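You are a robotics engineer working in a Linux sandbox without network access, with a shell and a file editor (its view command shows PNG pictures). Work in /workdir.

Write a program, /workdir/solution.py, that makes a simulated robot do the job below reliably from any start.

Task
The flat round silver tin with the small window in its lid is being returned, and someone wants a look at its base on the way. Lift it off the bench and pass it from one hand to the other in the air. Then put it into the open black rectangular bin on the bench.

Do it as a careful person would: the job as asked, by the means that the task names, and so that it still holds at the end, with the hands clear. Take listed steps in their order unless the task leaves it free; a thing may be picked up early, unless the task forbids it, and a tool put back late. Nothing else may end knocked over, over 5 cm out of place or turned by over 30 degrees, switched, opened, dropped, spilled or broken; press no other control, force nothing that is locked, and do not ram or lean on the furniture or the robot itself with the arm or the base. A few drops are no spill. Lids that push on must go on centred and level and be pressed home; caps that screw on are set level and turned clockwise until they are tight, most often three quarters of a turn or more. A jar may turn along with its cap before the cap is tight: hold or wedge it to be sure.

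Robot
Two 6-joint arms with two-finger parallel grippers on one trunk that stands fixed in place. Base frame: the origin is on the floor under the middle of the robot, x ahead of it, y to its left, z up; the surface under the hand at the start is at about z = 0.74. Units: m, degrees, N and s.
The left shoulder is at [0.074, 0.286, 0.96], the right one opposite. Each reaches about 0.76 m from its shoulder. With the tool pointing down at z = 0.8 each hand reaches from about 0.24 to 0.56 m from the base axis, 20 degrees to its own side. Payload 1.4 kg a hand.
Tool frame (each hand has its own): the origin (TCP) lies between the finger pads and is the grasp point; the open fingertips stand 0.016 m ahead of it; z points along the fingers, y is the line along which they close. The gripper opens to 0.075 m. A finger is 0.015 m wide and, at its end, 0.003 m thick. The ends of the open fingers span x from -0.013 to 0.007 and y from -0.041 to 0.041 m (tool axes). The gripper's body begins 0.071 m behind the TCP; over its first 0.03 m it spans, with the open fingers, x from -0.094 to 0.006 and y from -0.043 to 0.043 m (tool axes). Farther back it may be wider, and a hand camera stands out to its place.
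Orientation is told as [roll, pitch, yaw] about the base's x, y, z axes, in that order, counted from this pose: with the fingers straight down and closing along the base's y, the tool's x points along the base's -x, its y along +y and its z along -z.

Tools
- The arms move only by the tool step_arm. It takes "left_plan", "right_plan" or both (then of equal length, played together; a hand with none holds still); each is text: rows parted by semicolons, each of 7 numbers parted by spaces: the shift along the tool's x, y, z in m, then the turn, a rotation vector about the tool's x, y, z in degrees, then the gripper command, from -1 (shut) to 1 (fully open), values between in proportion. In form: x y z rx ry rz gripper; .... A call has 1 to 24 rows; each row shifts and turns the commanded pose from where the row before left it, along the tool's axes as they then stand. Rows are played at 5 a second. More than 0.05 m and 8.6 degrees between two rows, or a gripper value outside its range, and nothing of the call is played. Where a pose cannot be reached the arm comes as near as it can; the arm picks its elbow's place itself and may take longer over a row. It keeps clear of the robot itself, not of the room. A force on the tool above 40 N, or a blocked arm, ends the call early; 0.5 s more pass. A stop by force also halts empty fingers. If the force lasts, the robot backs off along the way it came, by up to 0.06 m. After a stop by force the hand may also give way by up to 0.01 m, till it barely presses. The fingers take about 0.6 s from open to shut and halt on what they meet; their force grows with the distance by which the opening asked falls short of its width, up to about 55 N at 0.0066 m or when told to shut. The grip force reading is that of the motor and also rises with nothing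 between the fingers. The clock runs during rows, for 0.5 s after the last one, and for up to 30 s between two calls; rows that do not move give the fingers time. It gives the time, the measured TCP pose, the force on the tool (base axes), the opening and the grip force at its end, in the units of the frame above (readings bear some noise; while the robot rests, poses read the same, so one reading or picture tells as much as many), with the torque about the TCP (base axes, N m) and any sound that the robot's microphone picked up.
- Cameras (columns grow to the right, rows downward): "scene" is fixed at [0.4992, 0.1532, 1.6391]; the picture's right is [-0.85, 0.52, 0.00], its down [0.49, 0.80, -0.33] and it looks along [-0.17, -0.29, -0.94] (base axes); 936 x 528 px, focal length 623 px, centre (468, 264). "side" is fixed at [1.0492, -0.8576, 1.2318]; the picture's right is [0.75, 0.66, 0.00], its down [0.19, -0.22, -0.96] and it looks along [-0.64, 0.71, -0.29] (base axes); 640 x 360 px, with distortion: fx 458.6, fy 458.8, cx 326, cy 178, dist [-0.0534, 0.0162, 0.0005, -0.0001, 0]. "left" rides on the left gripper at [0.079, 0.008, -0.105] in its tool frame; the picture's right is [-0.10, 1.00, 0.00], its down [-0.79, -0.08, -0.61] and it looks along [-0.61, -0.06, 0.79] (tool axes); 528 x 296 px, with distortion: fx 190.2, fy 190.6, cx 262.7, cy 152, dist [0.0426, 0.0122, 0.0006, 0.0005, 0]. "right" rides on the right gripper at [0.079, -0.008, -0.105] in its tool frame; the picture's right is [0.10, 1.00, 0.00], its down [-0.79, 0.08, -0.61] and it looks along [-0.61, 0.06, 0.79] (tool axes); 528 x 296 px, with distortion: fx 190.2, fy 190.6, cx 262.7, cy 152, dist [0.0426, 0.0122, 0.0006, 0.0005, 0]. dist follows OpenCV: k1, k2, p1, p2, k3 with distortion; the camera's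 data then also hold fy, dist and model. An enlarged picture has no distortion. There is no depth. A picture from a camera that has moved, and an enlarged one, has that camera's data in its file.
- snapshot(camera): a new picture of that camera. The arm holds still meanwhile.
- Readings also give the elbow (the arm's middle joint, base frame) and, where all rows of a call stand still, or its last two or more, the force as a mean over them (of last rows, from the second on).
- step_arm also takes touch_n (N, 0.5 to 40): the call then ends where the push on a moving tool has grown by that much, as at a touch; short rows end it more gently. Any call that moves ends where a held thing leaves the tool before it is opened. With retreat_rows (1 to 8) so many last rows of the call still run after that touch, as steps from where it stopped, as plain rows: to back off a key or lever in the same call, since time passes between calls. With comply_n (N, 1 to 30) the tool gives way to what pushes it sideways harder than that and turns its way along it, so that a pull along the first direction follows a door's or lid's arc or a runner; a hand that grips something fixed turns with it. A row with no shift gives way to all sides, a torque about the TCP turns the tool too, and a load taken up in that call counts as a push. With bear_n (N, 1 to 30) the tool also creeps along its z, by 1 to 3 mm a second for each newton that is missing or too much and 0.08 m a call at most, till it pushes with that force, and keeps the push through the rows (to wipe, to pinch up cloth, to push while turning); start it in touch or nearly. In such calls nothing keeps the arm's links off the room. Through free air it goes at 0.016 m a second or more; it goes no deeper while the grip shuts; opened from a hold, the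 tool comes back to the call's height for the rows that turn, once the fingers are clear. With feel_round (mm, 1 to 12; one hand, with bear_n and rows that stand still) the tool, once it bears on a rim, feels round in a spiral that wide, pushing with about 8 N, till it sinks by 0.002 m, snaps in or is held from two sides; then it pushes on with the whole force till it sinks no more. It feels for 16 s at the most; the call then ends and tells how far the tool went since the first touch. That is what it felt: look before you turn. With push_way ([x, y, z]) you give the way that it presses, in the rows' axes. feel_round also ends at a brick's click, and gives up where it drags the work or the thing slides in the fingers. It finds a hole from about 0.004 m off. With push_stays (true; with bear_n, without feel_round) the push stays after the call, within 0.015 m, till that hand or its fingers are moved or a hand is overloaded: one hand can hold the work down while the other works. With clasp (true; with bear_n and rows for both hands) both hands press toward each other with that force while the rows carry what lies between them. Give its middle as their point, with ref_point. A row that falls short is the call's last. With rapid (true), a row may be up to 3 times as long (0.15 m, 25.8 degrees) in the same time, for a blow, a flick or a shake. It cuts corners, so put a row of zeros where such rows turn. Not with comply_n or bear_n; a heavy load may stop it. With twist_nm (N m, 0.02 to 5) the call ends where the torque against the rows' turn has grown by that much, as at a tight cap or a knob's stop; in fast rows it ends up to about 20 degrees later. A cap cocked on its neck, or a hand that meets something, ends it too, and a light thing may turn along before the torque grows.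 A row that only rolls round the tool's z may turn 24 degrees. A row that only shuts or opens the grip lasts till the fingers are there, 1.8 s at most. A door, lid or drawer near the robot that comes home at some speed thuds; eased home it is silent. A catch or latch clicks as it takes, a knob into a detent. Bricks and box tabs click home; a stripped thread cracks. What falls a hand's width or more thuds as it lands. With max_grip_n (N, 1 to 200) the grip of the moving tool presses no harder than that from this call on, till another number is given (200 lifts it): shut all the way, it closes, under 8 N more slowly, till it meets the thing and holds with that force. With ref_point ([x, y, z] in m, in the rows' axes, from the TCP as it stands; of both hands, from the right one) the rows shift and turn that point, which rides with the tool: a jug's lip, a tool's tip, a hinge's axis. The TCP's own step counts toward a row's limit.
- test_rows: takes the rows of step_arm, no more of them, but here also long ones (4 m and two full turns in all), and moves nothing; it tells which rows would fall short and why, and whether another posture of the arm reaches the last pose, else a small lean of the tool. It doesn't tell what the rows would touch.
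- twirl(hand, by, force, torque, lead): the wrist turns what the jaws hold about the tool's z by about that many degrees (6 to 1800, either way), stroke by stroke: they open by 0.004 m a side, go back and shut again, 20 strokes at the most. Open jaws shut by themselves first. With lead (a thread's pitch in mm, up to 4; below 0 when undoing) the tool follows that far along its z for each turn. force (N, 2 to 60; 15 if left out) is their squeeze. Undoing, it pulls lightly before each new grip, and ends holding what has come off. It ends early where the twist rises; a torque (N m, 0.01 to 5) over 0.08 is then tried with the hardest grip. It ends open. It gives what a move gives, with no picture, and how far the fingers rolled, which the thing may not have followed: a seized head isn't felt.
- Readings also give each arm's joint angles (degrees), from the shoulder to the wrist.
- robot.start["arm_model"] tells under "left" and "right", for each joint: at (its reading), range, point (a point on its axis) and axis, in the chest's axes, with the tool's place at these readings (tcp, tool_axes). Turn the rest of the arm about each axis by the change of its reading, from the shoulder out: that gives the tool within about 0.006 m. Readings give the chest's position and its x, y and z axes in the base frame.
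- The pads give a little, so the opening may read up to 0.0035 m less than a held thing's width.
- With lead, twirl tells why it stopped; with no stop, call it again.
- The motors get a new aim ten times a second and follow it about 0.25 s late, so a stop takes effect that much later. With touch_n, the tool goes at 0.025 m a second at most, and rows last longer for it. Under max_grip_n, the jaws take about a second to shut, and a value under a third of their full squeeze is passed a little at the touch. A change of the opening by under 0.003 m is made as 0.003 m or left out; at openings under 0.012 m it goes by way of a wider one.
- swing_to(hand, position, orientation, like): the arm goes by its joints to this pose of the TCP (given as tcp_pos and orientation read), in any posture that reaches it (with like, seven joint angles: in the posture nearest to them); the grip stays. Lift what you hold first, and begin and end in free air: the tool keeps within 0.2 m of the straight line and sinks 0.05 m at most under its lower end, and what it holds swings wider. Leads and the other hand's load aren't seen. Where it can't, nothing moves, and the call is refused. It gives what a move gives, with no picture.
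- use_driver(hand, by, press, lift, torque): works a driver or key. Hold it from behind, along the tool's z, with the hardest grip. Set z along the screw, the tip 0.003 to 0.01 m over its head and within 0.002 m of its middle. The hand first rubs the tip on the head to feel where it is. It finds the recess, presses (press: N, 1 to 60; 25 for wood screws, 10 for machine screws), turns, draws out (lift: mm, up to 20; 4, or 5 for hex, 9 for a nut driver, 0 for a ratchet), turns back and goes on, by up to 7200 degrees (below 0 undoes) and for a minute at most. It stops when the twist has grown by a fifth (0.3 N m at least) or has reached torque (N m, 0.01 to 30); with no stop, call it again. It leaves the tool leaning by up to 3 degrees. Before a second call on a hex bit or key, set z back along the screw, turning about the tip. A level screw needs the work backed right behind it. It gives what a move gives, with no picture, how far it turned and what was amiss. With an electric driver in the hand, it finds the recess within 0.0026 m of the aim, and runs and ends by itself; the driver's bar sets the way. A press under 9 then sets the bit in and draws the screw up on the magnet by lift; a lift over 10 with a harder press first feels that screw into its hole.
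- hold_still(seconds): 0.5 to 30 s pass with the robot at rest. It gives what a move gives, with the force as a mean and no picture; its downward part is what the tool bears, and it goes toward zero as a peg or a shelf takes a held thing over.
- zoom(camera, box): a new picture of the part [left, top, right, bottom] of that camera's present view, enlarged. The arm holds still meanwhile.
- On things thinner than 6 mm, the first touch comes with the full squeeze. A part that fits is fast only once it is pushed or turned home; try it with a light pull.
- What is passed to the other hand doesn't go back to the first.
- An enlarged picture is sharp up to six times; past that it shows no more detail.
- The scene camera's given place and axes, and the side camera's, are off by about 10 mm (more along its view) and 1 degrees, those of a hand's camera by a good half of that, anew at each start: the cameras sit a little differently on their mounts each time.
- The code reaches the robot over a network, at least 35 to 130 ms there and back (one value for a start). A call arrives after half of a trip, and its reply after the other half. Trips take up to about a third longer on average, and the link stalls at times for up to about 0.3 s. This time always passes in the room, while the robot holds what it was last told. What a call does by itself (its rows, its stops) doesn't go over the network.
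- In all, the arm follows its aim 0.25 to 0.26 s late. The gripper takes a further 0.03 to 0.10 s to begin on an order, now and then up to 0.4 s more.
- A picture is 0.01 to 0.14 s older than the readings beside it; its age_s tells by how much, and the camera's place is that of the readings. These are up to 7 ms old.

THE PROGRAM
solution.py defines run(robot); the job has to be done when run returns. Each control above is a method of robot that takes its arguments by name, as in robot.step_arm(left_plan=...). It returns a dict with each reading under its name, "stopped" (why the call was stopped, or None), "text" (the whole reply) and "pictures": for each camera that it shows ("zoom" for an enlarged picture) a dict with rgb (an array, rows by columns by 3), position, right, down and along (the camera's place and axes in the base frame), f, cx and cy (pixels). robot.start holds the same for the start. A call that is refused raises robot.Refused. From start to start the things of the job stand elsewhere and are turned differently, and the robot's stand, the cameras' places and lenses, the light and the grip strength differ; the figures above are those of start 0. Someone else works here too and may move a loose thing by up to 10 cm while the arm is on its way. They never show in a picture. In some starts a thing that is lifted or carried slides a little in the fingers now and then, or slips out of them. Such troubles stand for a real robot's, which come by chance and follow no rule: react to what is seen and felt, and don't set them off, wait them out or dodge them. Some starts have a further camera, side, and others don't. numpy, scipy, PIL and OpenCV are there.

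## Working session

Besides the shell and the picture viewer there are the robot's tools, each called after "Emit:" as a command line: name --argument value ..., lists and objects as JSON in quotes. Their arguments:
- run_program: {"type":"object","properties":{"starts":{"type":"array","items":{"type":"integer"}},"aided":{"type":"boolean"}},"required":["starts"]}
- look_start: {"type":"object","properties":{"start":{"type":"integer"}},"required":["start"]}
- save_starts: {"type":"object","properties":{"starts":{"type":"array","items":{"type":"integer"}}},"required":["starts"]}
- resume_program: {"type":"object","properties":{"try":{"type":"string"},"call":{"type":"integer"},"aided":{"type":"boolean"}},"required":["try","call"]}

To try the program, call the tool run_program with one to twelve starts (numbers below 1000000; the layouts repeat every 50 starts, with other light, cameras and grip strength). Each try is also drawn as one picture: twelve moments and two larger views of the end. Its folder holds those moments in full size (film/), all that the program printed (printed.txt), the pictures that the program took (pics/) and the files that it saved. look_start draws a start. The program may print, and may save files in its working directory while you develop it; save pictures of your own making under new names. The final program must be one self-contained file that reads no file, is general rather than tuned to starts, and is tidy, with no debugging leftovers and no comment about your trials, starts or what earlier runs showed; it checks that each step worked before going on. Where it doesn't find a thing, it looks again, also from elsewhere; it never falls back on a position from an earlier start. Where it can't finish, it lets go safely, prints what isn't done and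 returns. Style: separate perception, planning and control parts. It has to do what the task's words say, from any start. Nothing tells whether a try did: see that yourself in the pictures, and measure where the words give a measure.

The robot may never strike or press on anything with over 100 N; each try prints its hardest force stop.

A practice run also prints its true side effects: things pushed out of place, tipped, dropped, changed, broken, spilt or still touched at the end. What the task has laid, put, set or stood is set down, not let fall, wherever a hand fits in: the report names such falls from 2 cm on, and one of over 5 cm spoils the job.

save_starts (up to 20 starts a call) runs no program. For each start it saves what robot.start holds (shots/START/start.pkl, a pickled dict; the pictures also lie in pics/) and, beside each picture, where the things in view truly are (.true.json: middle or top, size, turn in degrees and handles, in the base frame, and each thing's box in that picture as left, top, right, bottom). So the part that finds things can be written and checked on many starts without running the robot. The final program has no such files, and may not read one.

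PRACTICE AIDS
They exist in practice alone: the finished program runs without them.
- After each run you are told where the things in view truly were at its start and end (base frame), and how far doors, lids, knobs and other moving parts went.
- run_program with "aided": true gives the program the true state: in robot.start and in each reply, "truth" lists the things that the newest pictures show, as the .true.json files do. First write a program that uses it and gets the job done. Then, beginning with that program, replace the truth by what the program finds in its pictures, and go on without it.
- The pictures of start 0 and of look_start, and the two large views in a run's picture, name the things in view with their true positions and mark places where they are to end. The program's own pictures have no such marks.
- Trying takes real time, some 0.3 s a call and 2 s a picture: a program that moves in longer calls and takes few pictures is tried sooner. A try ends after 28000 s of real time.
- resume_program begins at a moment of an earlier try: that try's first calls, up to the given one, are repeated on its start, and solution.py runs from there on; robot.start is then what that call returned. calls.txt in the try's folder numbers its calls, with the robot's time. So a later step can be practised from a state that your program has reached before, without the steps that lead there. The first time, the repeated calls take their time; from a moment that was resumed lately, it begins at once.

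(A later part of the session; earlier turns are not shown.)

```bash
cd /workdir && ls && wc -l src/* && cat build.sh && cat src/a_head.py src/b_perception.py
```

```text
binset.py
build.sh
cand.py
devlib.py
dv.sh
exp1.py
fault_blind.py
fault_left.py
fault_pass.py
fault_show.py
fing.py
kin.py
lib.py
mont.py
passset.py
pics
pm.py
pm2.py
runs
shots
solution.py
src
src_bak010
st.py
start0
summ.py
t1.py
t10.py
t11.py
t12.py
t13.py
t14.py
t15.py
t16.py
t17.py
t18.py
t19.py
t2.py
t20.py
t21.py
t22.py
t23.py
t24.py
t25.py
t26.py
t27.py
t28.py
t29.py
t3.py
t30.py
t31.py
t32.py
t33.py
t34.py
t35.py
t36.py
t37.py
t38.py
t39.py
t4.py
t40.py
t5.py
t6.py
t7.py
t8.py
t9.py
th.py
tk.py
tp1.py
tp2.py
tp3.py
tp4.py
tpl.py
viz
  103 src/a_head.py
  509 src/b_perception.py
  310 src/c_planning.py
  158 src/d_control.py
  302 src/e_job.py
   64 src/z_dev.py
 1446 total
#!/bin/bash
# build.sh dev|final
cd /workdir
if [ "$1" = dev ]; then cat src/[a-e]_*.py src/z_dev.py > solution.py
else cat src/[a-e]_*.py | grep -v '^\s*note(' > solution.py; fi
python3 -c "import ast;ast.parse(open('solution.py').read())" && wc -l solution.py
"""Lift the silver tin, show its base, pass it to the other hand and lay it in the black bin."""

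from dataclasses import dataclass

import cv2
import numpy as np
from scipy.spatial import cKDTree
from scipy.spatial.transform import Rotation

# Sizes in metres, angles in degrees unless a name says otherwise.
BENCH_Z = 0.74
TIN_RADIUS = 0.033
TIN_HEIGHT = 0.025
WINDOW_RADIUS = 0.0198
BIN_HALF = np.array([0.07, 0.10])
BIN_HEIGHT = 0.07
BIN_WALL = 0.004
BIN_FLOOR = 0.004
FULL_OPENING = 0.075

UP = np.array([0.0, 0.0, 1.0])
POINTING_DOWN = np.diag([-1.0, 1.0, -1.0])


# ======================================================================================
# Geometry
# ======================================================================================

def unit(vectors):
    return vectors / np.linalg.norm(vectors, axis=-1, keepdims=True)


def turn(axes, angles):
    """Rotation matrix (or a stack of them) from angles about fixed axes, such as "z" or "yz"."""
    return Rotation.from_euler(axes, angles, degrees=True).as_matrix()


def turn_by(vector):
    """Rotation matrix from a rotation vector in degrees."""
    return Rotation.from_rotvec(vector, degrees=True).as_matrix()


def turn_vector(matrix):
    return Rotation.from_matrix(matrix).as_rotvec(degrees=True)


def turn_between(start, end):
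    """The smallest rotation that takes one direction to another."""
    return Rotation.align_vectors([end], [start])[0].as_matrix()


def angle_between(a, b):
    return float(np.degrees(np.arccos(np.clip(unit(a) @ unit(b), -1.0, 1.0))))


def bearing(vector):
    return float(np.degrees(np.arctan2(vector[1], vector[0])))


@dataclass(frozen=True)
class Pose:
    """A frame: its origin, and its axes as the columns of a matrix."""

    at: np.ndarray
    axes: np.ndarray

    def __mul__(self, other):
        return Pose(self.outward(other.at), self.axes @ other.axes)

    def inverse(self):
        return Pose(-self.axes.T @ self.at, self.axes.T)

    def outward(self, points):
        """Points of this frame, told in the parent frame."""
        return np.asarray(points) @ self.axes.T + self.at

    def inward(self, points):
        """Points of the parent frame, told in this frame."""
        return (np.asarray(points) - self.at) @ self.axes

    def shifted(self, shift):
        return Pose(self.at + shift, self.axes)

    def turned(self, rotation):
        """Turned about its own axes."""
        return Pose(self.at, self.axes @ rotation)

    def nudged(self, change):
        """Shifted by change[:3] and turned about its origin by change[3:], in the parent's axes."""
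        return Pose(self.at + change[:3], turn_by(change[3:]) @ self.axes)

    def toward(self, other, share):
        swing = turn_vector(other.axes @ self.axes.T)
        return self.nudged(share * np.r_[other.at - self.at, swing])

    def gap_to(self, other):
        """Distance and angle to another pose."""
        swing = turn_vector(other.axes @ self.axes.T)
        return float(np.linalg.norm(other.at - self.at)), float(np.linalg.norm(swing))


def upright(x, y, z, yaw=0.0):
    return Pose(np.array([x, y, z], float), turn("z", yaw))


# ======================================================================================
# Perception
# ======================================================================================

# The outline of one finger as its hand camera sees it: tool axes, mm, y counted from the pad.
FINGER_BACK = np.array([(6.5, 2.4, 13), (6.5, 3.9, 5), (6.5, 5.6, -5), (6.5, 7.7, -15),
                        (6.5, 12.1, -25), (6.5, 16.3, -35), (6.5, 20.5, -45), (6.5, 23.2, -52)]) / 1000
FINGER_FRONT = np.array([(-8, 0.8, 13), (-14, 0.6, 6), (-22, 0.8, -3), (-31, 1.5, -13),
                         (-40, 2.1, -23), (-50, 3.0, -33)]) / 1000
FINGER_TIP = np.array([6.5, 1.0, 12.7]) / 1000
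ALONG_Y = np.array([0.0, 1.0, 0.0])
TONES = np.array([[1 / 3, 1 / 3, 1 / 3], [2, -1, -1], [0, 1.5, -1.5]], np.float32).T
ANY_TONE, BRIGHTNESS, WOOD_TONE = np.zeros(3), np.array([1.0, 0.0, 0.0]), np.array([0.0, 2.0, 0.0])
FAINT_EDGE = 0.1
FIXED_CAMERA_SLANT = 1.0
HAND_CAMERA_SLANT = 5.0


def camera_pose(picture):
    axes = np.array([picture["right"], picture["down"], picture["along"]], float).T
    return Pose(np.array(picture["position"], float), Rotation.from_matrix(axes).as_matrix())


class View:
    """A picture with its camera's pose."""

    def __init__(self, picture, pose):
        self.pose = pose
        self.focal = np.array([picture["f"], picture.get("fy", picture["f"])])
        self.centre = np.array([picture["cx"], picture["cy"]]) - 0.5
        self.distortion = picture.get("dist")
        self.colours = cv2.GaussianBlur(picture["rgb"].astype(np.float32), (0, 0), 0.8) + 15
        self.hidden = np.zeros(self.colours.shape[:2], np.uint8)

    def pixels(self, points):
        local = self.pose.inward(points)
        depth = np.maximum(local[..., 2], 0.01)
        x, y = local[..., 0] / depth, local[..., 1] / depth
        if self.distortion is not None:
            k1, k2, p1, p2, k3 = self.distortion
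            r2 = np.minimum(x * x + y * y, 4.0)
            bulge = 1 + r2 * (k1 + r2 * (k2 + r2 * k3))
            x, y = (x * bulge + 2 * p1 * x * y + p2 * (r2 + 2 * x * x),
                    y * bulge + 2 * p2 * x * y + p1 * (r2 + 2 * y * y))
        return np.stack([x, y], axis=-1) * self.focal + self.centre

    def pixels_per_metre(self, point):
        return self.focal[0] / np.linalg.norm(point - self.pose.at)

    def near(self, places):
        """Those of these places that are near enough for the things of the job to be told from others."""
        return places[self.focal[0] / np.linalg.norm(places - self.pose.at, axis=1) > 330]

    def hide(self, points):
        """Mark the part of the picture that a convex body with these corners covers."""
        hull = cv2.convexHull(np.round(self.pixels(points)).astype(np.int32))
        cv2.fillConvexPoly(self.hidden, hull, 1)
        cv2.polylines(self.hidden, [hull], True, 1, thickness=5)

    def hide_gripper(self, tool, opening):
        finger = np.vstack([FINGER_BACK, FINGER_FRONT, [(0.0065, 0, -0.06), (-0.093, 0.003, -0.06)]])
        for side in (1, -1):
            self.hide(tool.outward((finger + ALONG_Y * opening / 2) * [1, side, 1]))
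        reach = opening / 2 + 0.028
        self.hide(tool.outward([(x, y, z) for x in (0.008, -0.093) for y in (-reach, reach)
                                for z in (-0.054, -0.13)]))

    def read(self, pixels):
        """The colours at these pixels, and whether each is in plain sight."""
        flat = pixels.reshape(-1, 2).astype(np.float32)
        rows = np.resize(flat, (len(flat) // 4096 + 1, 4096, 2))
        colours = cv2.remap(self.colours, rows, None, cv2.INTER_LINEAR, borderMode=cv2.BORDER_REPLICATE)
        hidden = cv2.remap(self.hidden, rows, None, cv2.INTER_NEAREST, borderValue=1)
        return (colours.reshape(-1, 3)[:len(flat)].reshape(pixels.shape[:-1] + (3,)),
                hidden.reshape(-1)[:len(flat)].reshape(pixels.shape[:-1]) == 0)

    def tones(self, pixels):
        """As `read`, but as log brightness, redness and yellowness, which the light changes little."""
        colours, in_sight = self.read(pixels)
        return np.log(colours) @ TONES, in_sight

    def tones_at(self, points):
        return self.tones(self.pixels(points))


@dataclass
class Outline:
    """Edge points of a thing. `rising` points to the side of an edge that has more of the tone `cue`."""

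    points: np.ndarray
    tangents: np.ndarray
    rising: np.ndarray
    cue: np.ndarray

    @staticmethod
    def of(points, tangents, rising=0.0, cue=ANY_TONE):
        return Outline(*np.broadcast_arrays(np.asarray(points, float), tangents, rising, cue))

    @staticmethod
    def of_line(start, end, count, rising=0.0, cue=ANY_TONE):
        shares = (np.arange(count)[:, None] + 0.5) / count
        return Outline.of(start + shares * (end - start), unit(end - start), rising, cue)

    @staticmethod
    def joined(parts):
        return Outline(*(np.vstack([getattr(part, name) for part in parts])
                         for name in ("points", "tangents", "rising", "cue")))

    def where(self, wanted):
        return Outline(self.points[wanted], self.tangents[wanted], self.rising[wanted], self.cue[wanted])


@dataclass
class Sighting:
    """Where a thing was seen, the share of its outline in sight and the share of that which fits."""

    pose: Pose
    in_sight: float
    fitting: float


def edge_directions(view, pose, outline):
    """The outline's pixels, with the directions along it and across it (to the rising side)."""
    pixels = view.pixels(pose.outward(outline.points))
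    along = unit(view.pixels(pose.outward(outline.points + 1e-4 * outline.tangents)) - pixels + 1e-12)
    across = np.stack([-along[:, 1], along[:, 0]], axis=-1)
    rising = view.pixels(pose.outward(outline.points + 1e-4 * outline.rising)) - pixels
    return pixels, along, np.where((rising * across).sum(axis=1, keepdims=True) < 0, -across, across)


def nearby_edges(view, pose, outline, reach):
    """For each outline point, its few best edges: how many pixels off they lie and how clear they are."""
    pixels, along, across = edge_directions(view, pose, outline)
    offsets = np.arange(-np.ceil(reach) - 1.25, np.ceil(reach) + 1.3, 0.25)
    line = pixels[:, None] + offsets[:, None] * across[:, None]
    colours = np.mean([view.read(line + aside * along[:, None])[0] for aside in (-1.5, 0, 1.5)], axis=0)
    steps = np.log(colours[:, 8:] / colours[:, :-8]) @ TONES
    linear = (colours[:, 8:] - colours[:, :-8]).mean(axis=2) / colours.mean(axis=(1, 2))[:, None]
    steps[..., 0] = linear
    strength = np.where(outline.cue.any(axis=1)[:, None], np.einsum("pkt,pt->pk", steps, outline.cue),
                        np.linalg.norm(steps, axis=2))
    middle = np.maximum(strength[:, 1:-1], 0)
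    peaks = middle * (middle >= strength[:, 2:]) * (middle > strength[:, :-2]) * view.read(line[:, 5:-5])[1]
    best = np.argsort(-peaks, axis=1)[:, :6]
    peaks = np.take_along_axis(peaks, best, axis=1)
    return offsets[5:-5][best], peaks ** 2 / (peaks ** 2 + FAINT_EDGE ** 2)


def best_step(slopes, offsets, clearness, changes, reach, tries):
    """The step in the fitted values that lays most outline points on edges, sought from many beginnings."""
    size = slopes.shape[1]
    narrowing = np.linalg.cholesky(np.linalg.inv(np.eye(size) + 0.5 * slopes.T @ slopes / len(slopes) / reach ** 2))
    steps = np.random.default_rng(0).normal(size=(tries, size)) @ narrowing.T
    steps[0] = 0
    for blur in np.r_[np.geomspace(max(reach / 3, 0.8), 0.8, 8), 0.8]:
        misses = offsets - (steps @ slopes.T)[..., None]
        pulls = clearness / (1 + (misses / blur) ** 2) ** 2
        chosen = pulls.argmax(axis=2)[..., None]
        weights = np.take_along_axis(pulls, chosen, axis=2)[..., 0] / (2 * blur ** 2)
        aims = np.take_along_axis(np.broadcast_to(offsets, misses.shape), chosen, axis=2)[..., 0]
        stiffness = (slopes.T * weights[:, None]) @ slopes + np.eye(size)
        steps = np.linalg.solve(stiffness, ((weights * aims) @ slopes - changes)[..., None])[..., 0]
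    support = (clearness / (1 + (offsets - (steps @ slopes.T)[..., None]) ** 2)).max(axis=2).sum(axis=1)
    return steps[np.argmax(support - ((changes + steps) ** 2).sum(axis=1))]


def fit_outline(view, place, outline_from, spread, reach):
    """Robust fit of a thing's outline to the edges within `reach` pixels of it.

    `place` gives the thing's pose for a vector of changes whose likely sizes are `spread`;
    `outline_from` gives its outline for the camera's position in the thing's frame.
    """
    changes = np.zeros(len(spread))
    for window, tries in ((reach, 150), (reach / 2, 60), (3.0, 20), (2.0, 1)):
        pose = place(changes * spread)
        outline = outline_from(pose.inward(view.pose.at))
        pixels, _, across = edge_directions(view, pose, outline)
        slopes = np.stack([
            ((view.pixels(place((changes + 0.01 * step) * spread).outward(outline.points)) - pixels)
             * across).sum(axis=1) / 0.01 for step in np.eye(len(spread))], axis=1)
        changes += best_step(slopes, *nearby_edges(view, pose, outline, max(window, 2.0)), changes, window, tries)
    pose = place(changes * spread)
    outline = outline_from(pose.inward(view.pose.at))
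    offsets, clearness = nearby_edges(view, pose, outline, 2.0)
    in_sight = view.tones_at(pose.outward(outline.points))[1]
    fits = in_sight & ((np.abs(offsets) <= 1.25) & (clearness > 0.3)).any(axis=1)
    return Sighting(pose, float(in_sight.mean()), float(fits.sum() / max(in_sight.sum(), 1)))


def grid(*ranges):
    return np.stack(np.meshgrid(*ranges, indexing="ij"), axis=-1).reshape(-1, len(ranges))


def best_apart(scores, places, apart, count):
    """Indices of the highest scores whose places lie some way from each other."""
    scores, chosen = scores.copy(), []
    while len(chosen) < count and len(scores) and scores.max() > 0:
        chosen.append(int(scores.argmax()))
        scores[np.linalg.norm(places - places[chosen[-1]], axis=1) < apart] = 0
    return chosen


def best_of(options):
    """Of pairs of a score and a choice, the best choice, or None if there are none."""
    return max(options, key=lambda option: option[0])[1] if options else None


def mean_where(values, wanted):
    return (values * wanted).sum(axis=-1) / np.maximum(wanted.sum(axis=-1), 1)


# ---- The hand camera's place on its gripper ------------------------------------------

def finger_outline(opening, side):
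    """The edges of the finger on this side (1 or -1) of the tool's y."""
    back, front, tip = ((points + ALONG_Y * opening / 2) * [1, side, 1]
                        for points in (FINGER_BACK, FINGER_FRONT, FINGER_TIP))
    lines = [Outline.of_line(a, b, 3) for corners in (back, front) for a, b in zip(corners, corners[1:])]
    return Outline.joined([*lines, Outline.of([tip] * 3, ALONG_Y)])
< truncated lines 413-418 >
...side in (1, -1)])
    normals = edge_directions(view, nominal.inverse(), outline)[2]
    shifts = grid(np.arange(-13, 13.1), np.arange(-13.5, 14, 1.5), np.arange(-26, 27, 2.0)) / 1000
    pixels = view.pixels(nominal.inward(outline.points) - shifts[:, None])
    steps = np.linalg.norm(view.tones(pixels + 1.5 * normals)[0] - view.tones(pixels - 1.5 * normals)[0], axis=2)
    rough = nominal.shifted(nominal.axes @ shifts[np.argmax((steps / (steps + 0.15)).mean(axis=1))])
    fit = fit_outline(view, lambda change: rough.nudged(change).inverse(), lambda _: outline,
                      np.array([0.006] * 3 + [0.5] * 3), 3.5)
    return fit.pose.inverse() if fit.fitting > 0.6 else nominal


# ---- The tin: its frame lies in its middle, with z out of the face that is seen --------

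def spokes(count):
    angles = np.arange(count) * 2 * np.pi / count
    return np.stack([np.cos(angles), np.sin(angles), np.zeros(count)], axis=1)


def tin_hull(tin):
    return tin.outward(np.vstack([TIN_RADIUS * spokes(16) + side * UP * TIN_HEIGHT / 2 for side in (1, -1)]))


def face_outline(with_window):
    out, top = spokes(48), UP * TIN_HEIGHT / 2
    along = np.cross(UP, out)
    parts = [Outline.of(TIN_RADIUS * out + top, along, -out, BRIGHTNESS)]
    if with_window:
        parts.append(Outline.of(WINDOW_RADIUS * out[::2] + top, along[::2], out[::2], BRIGHTNESS))
    return Outline.joined(parts)


def tin_likeness(view, places, axes, with_window):
    """How much the picture looks like the tin's top face at each of these places (at most 1)."""
    out, top = spokes(16), UP * TIN_HEIGHT / 2
    probes = np.vstack([0.025 * out, 0.041 * out, 0.012 * out[::2], 0.005 * out[::4]]) + top
    tones, in_sight = view.tones_at(places[:, None] + probes @ axes.T)
    face, around, middle = np.split(tones[..., 0], [16, 32], axis=1)
    face_seen, around_seen, middle_seen = np.split(in_sight, [16, 32], axis=1)
    level = mean_where(face, face_seen)[:, None]
    stands_out = mean_where(np.tanh((face - around) / 0.25), face_seen & around_seen)
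    uneven = mean_where(np.minimum(np.abs(face - level), 0.25), face_seen)
    colour = np.abs(mean_where(tones[:, :16, 1], face_seen)) + np.abs(mean_where(tones[:, :16, 2], face_seen))
    window = np.tanh(mean_where(level - middle, middle_seen) / 0.25)
    score = (0.6 * stands_out + 0.4 * window if with_window else stands_out) - 1.5 * uneven - 0.3 * colour
    return score * ((face_seen & around_seen).mean(axis=1) > 0.4)


def fit_tin(view, rough, outline_from, spread, reach):
    """Fit the tin's place and tilt; its turn about its own axis stays as in `rough`."""
    return fit_outline(view, lambda change: rough * upright(0, 0, 0).nudged(np.r_[change, 0.0]),
                       outline_from, spread, reach)


def find_tin(view, places, slant, with_window):
    """The tin lying within about `slant` degrees of level near one of these places, or None."""
    places = places[view.tones_at(places)[1]]
    if len(places) == 0:
        return None
    found = []
    for index in best_apart(tin_likeness(view, places, np.eye(3), with_window), places, 0.02, 6):
        fit = fit_tin(view, upright(*places[index]), lambda _: face_outline(with_window),
                      np.array([0.02] * 3 + [slant] * 2), 0.007 * view.pixels_per_metre(places[index]))
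        likeness = tin_likeness(view, fit.pose.at[None], fit.pose.axes, with_window)[0]
        note("tin?", fit=fit, likeness=likeness, window=with_window)
        if fit.fitting > 0.72 and fit.in_sight > 0.5 and likeness + fit.fitting > (1.25 if with_window else 1.4):
            found.append((likeness + fit.fitting, fit.pose))
    return best_of(found)


def body_outline(camera):
    """All edges of the tin that a camera at this place in its frame can see."""
    out = spokes(48)
    along = np.cross(UP, out)
    facing = out @ camera > TIN_RADIUS
    parts = []
    for side in (1, -1):
        face = side * UP * TIN_HEIGHT / 2
        slope = side * unit(camera - face)[2]
        seen = facing | (slope > 0.05)
        parts.append(Outline.of(TIN_RADIUS * out[seen] + face, along[seen]))
        if side == 1 and slope > 0.15:
            parts.append(Outline.of(WINDOW_RADIUS * out[::2] + face, along[::2], out[::2], BRIGHTNESS))
        graze = np.degrees(np.arccos(min(TIN_RADIUS / np.linalg.norm(camera[:2]), 1)))
        flank = TIN_RADIUS * turn("z", bearing(camera) + side * graze)[:, 0]
        parts.append(Outline.of_line(flank - 0.9 * face, flank + 0.9 * face, 7))
    return Outline.joined(parts)


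def gripped_outline(camera, held):
    """The outline of a tin that is `held` by its rim, with the near finger in place of what that covers."""
    side = np.sign(held.outward(camera)[1])
    body, finger = body_outline(camera), finger_outline(2 * TIN_RADIUS, side)
    finger = finger.where(finger.points[:, 2] > -0.02)
    return Outline.joined([body.where(side * held.outward(body.points)[:, 1] < 0.85 * TIN_RADIUS),
                           Outline.of(held.inward(finger.points), finger.tangents @ held.axes)])


def body_likeness(view, pose, outline_from, shifts):
    """How well edges follow the tin's outline round a smooth, colourless wall, for each shift of `pose`."""
    camera = pose.inward(view.pose.at)
    outline = outline_from(camera)
    _, along, across = edge_directions(view, pose, outline)
    pixels = view.pixels(pose.outward(outline.points) + shifts[:, None])
    steps = [np.linalg.norm(view.tones(pixels + 1.5 * way)[0] - view.tones(pixels - 1.5 * way)[0], axis=2)
             for way in (across, along)]
    edges = mean_where((steps[0] - steps[1]) / (steps[0] + steps[1] + 0.15), view.read(pixels)[1])
    wall = TIN_RADIUS * turn("z", bearing(camera) + np.arange(-50, 51, 12.5)[:, None])[..., 0]
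    upper, lower = (view.tones_at(pose.outward(wall + side * UP * 0.007) + shifts[:, None])[0] for side in (1, -1))
    colour = np.linalg.norm((upper + lower)[..., 1:] / 2, axis=2).mean(axis=1)
    return edges - 0.5 * colour - 0.5 * np.linalg.norm(upper - lower, axis=2).mean(axis=1)


def find_body(view, expected, outline_from, shifts, fit_from):
    """The tin near one of these shifts of the `expected` pose, the nearer the likelier, or None."""
    def scores(pose, shifts):
        off = np.linalg.norm(pose.at + shifts - expected.at, axis=1) / reach
        return body_likeness(view, pose, outline_from, shifts) - 0.25 * off ** 2 / (off ** 2 + 0.15)

    reach = np.abs(shifts).max()
    found = []
    for shift in [np.zeros(3), *shifts[best_apart(scores(expected, shifts) + 1, shifts, 0.006, 5)]]:
        fit = fit_from(expected.shifted(shift))
        score = fit.fitting + scores(fit.pose, np.zeros((1, 3)))[0]
        note("body?", score=score, fit=fit)
        if score > 0.65 and fit.in_sight > 0.4:
            found.append((score, fit.pose))
    return best_of(found)


def find_offered_tin(view, expected, held, reach):
    """The tin that the other hand has `held` by its rim, within about `reach` of where it is expected, or None."""
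    def outline_from(camera):
        return gripped_outline(camera, held)

    sideways = np.arange(-reach, reach + 1e-6, 1.5 / view.pixels_per_metre(expected.at))
    shifts = grid(sideways, sideways, np.linspace(-reach, reach, 7))
    spread = np.array([0.006] * 3 + [HAND_CAMERA_SLANT] * 2)
    seen = find_body(view, expected, outline_from, shifts @ turn_between(UP, unit(expected.at - view.pose.at)).T,
                     lambda rough: fit_tin(view, rough, outline_from, spread, 5.0))
    note("raised", seen=seen, expected=expected)
    return seen


def find_held_tin(view, tool, held):
    """The tin's pose in the tool frame, where it may have slid or swung since it was `held`, or None."""
    def fit_from(rough):
        def place(change):
            return tool * (tool.inverse() * rough).nudged(np.array([change[0], 0, change[1], 0, change[2], 0]))

        return fit_outline(view, place, body_outline, np.array([0.004, 0.004, 8.0]), 8.0)

    slides = np.linspace(-0.018, 0.018, 37)
    seen = find_body(view, tool * held, body_outline, grid(slides, [0.0], slides[::2]) @ tool.axes.T, fit_from)
    note("held", held=seen and tool.inverse() * seen, was=held, tin=seen)
    return seen and tool.inverse() * seen


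def places_near(centre, reach, step, heights=(0.0,)):
    """Level grids of places round `centre`, at these heights over it."""
    offsets = np.arange(-reach, reach + step / 2, step)
    return centre + grid(offsets, offsets, heights)


def bench_places(step, height):
    """A grid at this height over the part of the bench that the arms can get at."""
    return grid(np.arange(0.2, 0.83, step), np.arange(-0.55, 0.55, step), [BENCH_Z + height])


def on_bench(view, point, height):
    """Where the camera's ray through `point` comes down to this height over the bench."""
    ray = point - view.pose.at
    return view.pose.at + ray * (BENCH_Z + height - view.pose.at[2]) / ray[2]


def find_clutter(view, tin):
    """Places round the tin where the picture shows something of another colour than wood or grey."""
    places = places_near(tin.at, 0.1, 0.004)
    view.hide(tin_hull(tin))
    tones, in_sight = view.tones_at(places)
    colours = tones[:, 1:]
    wood = np.median(colours[in_sight], axis=0)
    share = np.clip(colours @ wood / (wood @ wood), -0.3, 1.6)
    strange = in_sight & (np.linalg.norm(colours - share[:, None] * wood, axis=1) > 0.4)
    side = round(len(places) ** 0.5)
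    solid = cv2.morphologyEx(strange.reshape(side, side).astype(np.uint8), cv2.MORPH_OPEN, np.ones((2, 2)))
    return places[solid.ravel() > 0]


# ---- The bin: its frame lies on the bench under its middle ----------------------------

BIN_CORNERS = np.c_[np.array([(1, -1), (1, 1), (-1, 1), (-1, -1)]) * BIN_HALF, np.zeros(4)]
BIN_SIDES = [(BIN_CORNERS[index], BIN_CORNERS[(index + 1) % 4], outward)
             for index, outward in enumerate(spokes(4))]


def floor_outline(camera):
    """The edges between the bin's floor and its darker walls that can be seen through its mouth."""
    corners = BIN_CORNERS - np.sign(BIN_CORNERS) * BIN_WALL + UP * BIN_FLOOR
    edges = Outline.joined([Outline.of_line(corners[index], corners[(index + 1) % 4], 16, -outward, BRIGHTNESS)
                            for index, outward in enumerate(spokes(4))])
    at_rim = edges.points + (camera - edges.points) * (BIN_HEIGHT - BIN_FLOOR) / (camera[2] - BIN_FLOOR)
    return edges.where((np.abs(at_rim[:, :2]) < BIN_HALF - BIN_WALL - 0.004).all(axis=1))


def bin_outline(camera):
    """The bin's silhouette, with the redder bench beyond it, and the edges of its lighter rim and floor."""
    rim = UP * BIN_HEIGHT
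    facing = [(camera - start) @ outward > 0 for start, _, outward in BIN_SIDES]
    parts = [floor_outline(camera)]
    for index, (start, end, outward) in enumerate(BIN_SIDES):
        trim = 0.008 * unit(end - start)
        first, last = start + trim, end - trim
        count = round(np.linalg.norm(end - start) / 0.008)
        foot = 0 if facing[index] else rim
        parts.append(Outline.of_line(first + foot, last + foot, count, outward, WOOD_TONE))
        if facing[index]:
            parts.append(Outline.of_line(first + rim, last + rim, count // 2, -outward, BRIGHTNESS))
        else:
            inner = rim - BIN_WALL * outward
            parts.append(Outline.of_line(first + inner, last + inner, count // 2, outward, BRIGHTNESS))
        if facing[index] != facing[index - 1]:
            corner = start - 0.001 * np.sign(start)
            beyond = np.sign(start)
            parts.append(Outline.of_line(corner + 0.1 * rim, corner + 0.9 * rim, 7, beyond, WOOD_TONE))
    return Outline.joined(parts)


def fit_bin(view, rough, slant):
    """The bin near a rough pose and within about `slant` degrees of level, as far below the camera as the bench."""
    camera = view.pose.at

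    def place(change):
        pose = rough.nudged(change * [1, 1, 0, 1, 1, 1])
        scale = (camera[2] - BENCH_Z - change[2]) / pose.inward(camera)[2]
        return Pose(camera + scale * (pose.at - camera), pose.axes)

    return fit_outline(view, place, bin_outline, np.array([0.015, 0.015, 0.006, slant, slant, 4.0]),
                       0.03 * view.pixels_per_metre(rough.at))


def bin_likeness(view, places, axes):
    """How much the picture looks like a colourless box on redder or brighter ground at each place."""
    contrast, seen, inner_tones = [], [], []
    for start, end, outward in BIN_SIDES:
        side = np.linspace(start, end, 11)[1::2]
        facing = (view.pose.at - places - axes @ start) @ (axes @ outward) > 0
        inner, inner_seen = view.tones_at(places[:, None] + (side - 0.011 * outward + UP * BIN_HEIGHT) @ axes.T)
        outer, outer_seen = view.tones_at(places[:, None] + (side + 0.011 * outward) @ axes.T
                                          + ~facing[:, None, None] * BIN_HEIGHT * axes[:, 2])
        step = outer - inner
        contrast.append(np.tanh((step[..., 1] + 0.4 * np.maximum(step[..., 0], 0)) / 0.2))
        seen.append(inner_seen & outer_seen)
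        inner_tones.append(inner)
    contrast, seen, inner_tones = (np.concatenate(part, axis=1) for part in (contrast, seen, inner_tones))
    redness = inner_tones[..., 1]
    uneven = mean_where(np.abs(redness - mean_where(redness, seen)[:, None]), seen)
    return (mean_where(contrast, seen) - 2 * uneven) * np.minimum(seen.mean(axis=1) / 0.7, 1)


def find_bin(view, places, slant, yaws=None):
    """The bin near one of these places and yaws, standing within about `slant` degrees of level, or None.

    Of fits that are about as good, the one nearest to the bench and to the middle of the places is taken.
    """
    tones, in_sight = view.tones_at(places[:, None] + UP * BIN_HEIGHT + 0.04 * spokes(8))
    redness = tones[..., 1]
    plain = mean_where(np.abs(redness - mean_where(redness, in_sight)[:, None]), in_sight) < 0.08
    likely = places[plain & in_sight.any(axis=1) & (mean_where(redness, in_sight) < 0.25)]
    if len(likely) == 0:
        return None
    middle, extent = places.mean(axis=0), np.linalg.norm(np.ptp(places, axis=0)) / 2
    yaws = np.arange(0, 180, 7.5) if yaws is None else yaws
    scores = np.array([bin_likeness(view, likely, turn("z", yaw)) for yaw in yaws])
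    found = []
    for index in best_apart(scores.max(axis=0), likely, 0.018, 10):
        fit = fit_bin(view, upright(*likely[index], yaws[scores[:, index].argmax()]), slant)
        likeness = bin_likeness(view, fit.pose.at[None], fit.pose.axes)[0]
        note("bin?", fit=fit, likeness=likeness)
        if fit.fitting > 0.55 and fit.in_sight > 0.35 and likeness > 0.35:
            off_middle = np.linalg.norm(fit.pose.at - middle) / extent
            off_bench = (view.pose.at[2] - BENCH_Z - fit.pose.inward(view.pose.at)[2]) / 0.03
            found.append((likeness + fit.fitting - 0.3 * off_middle ** 2 - 0.3 * off_bench ** 2, fit.pose))
    return best_of(found)
```

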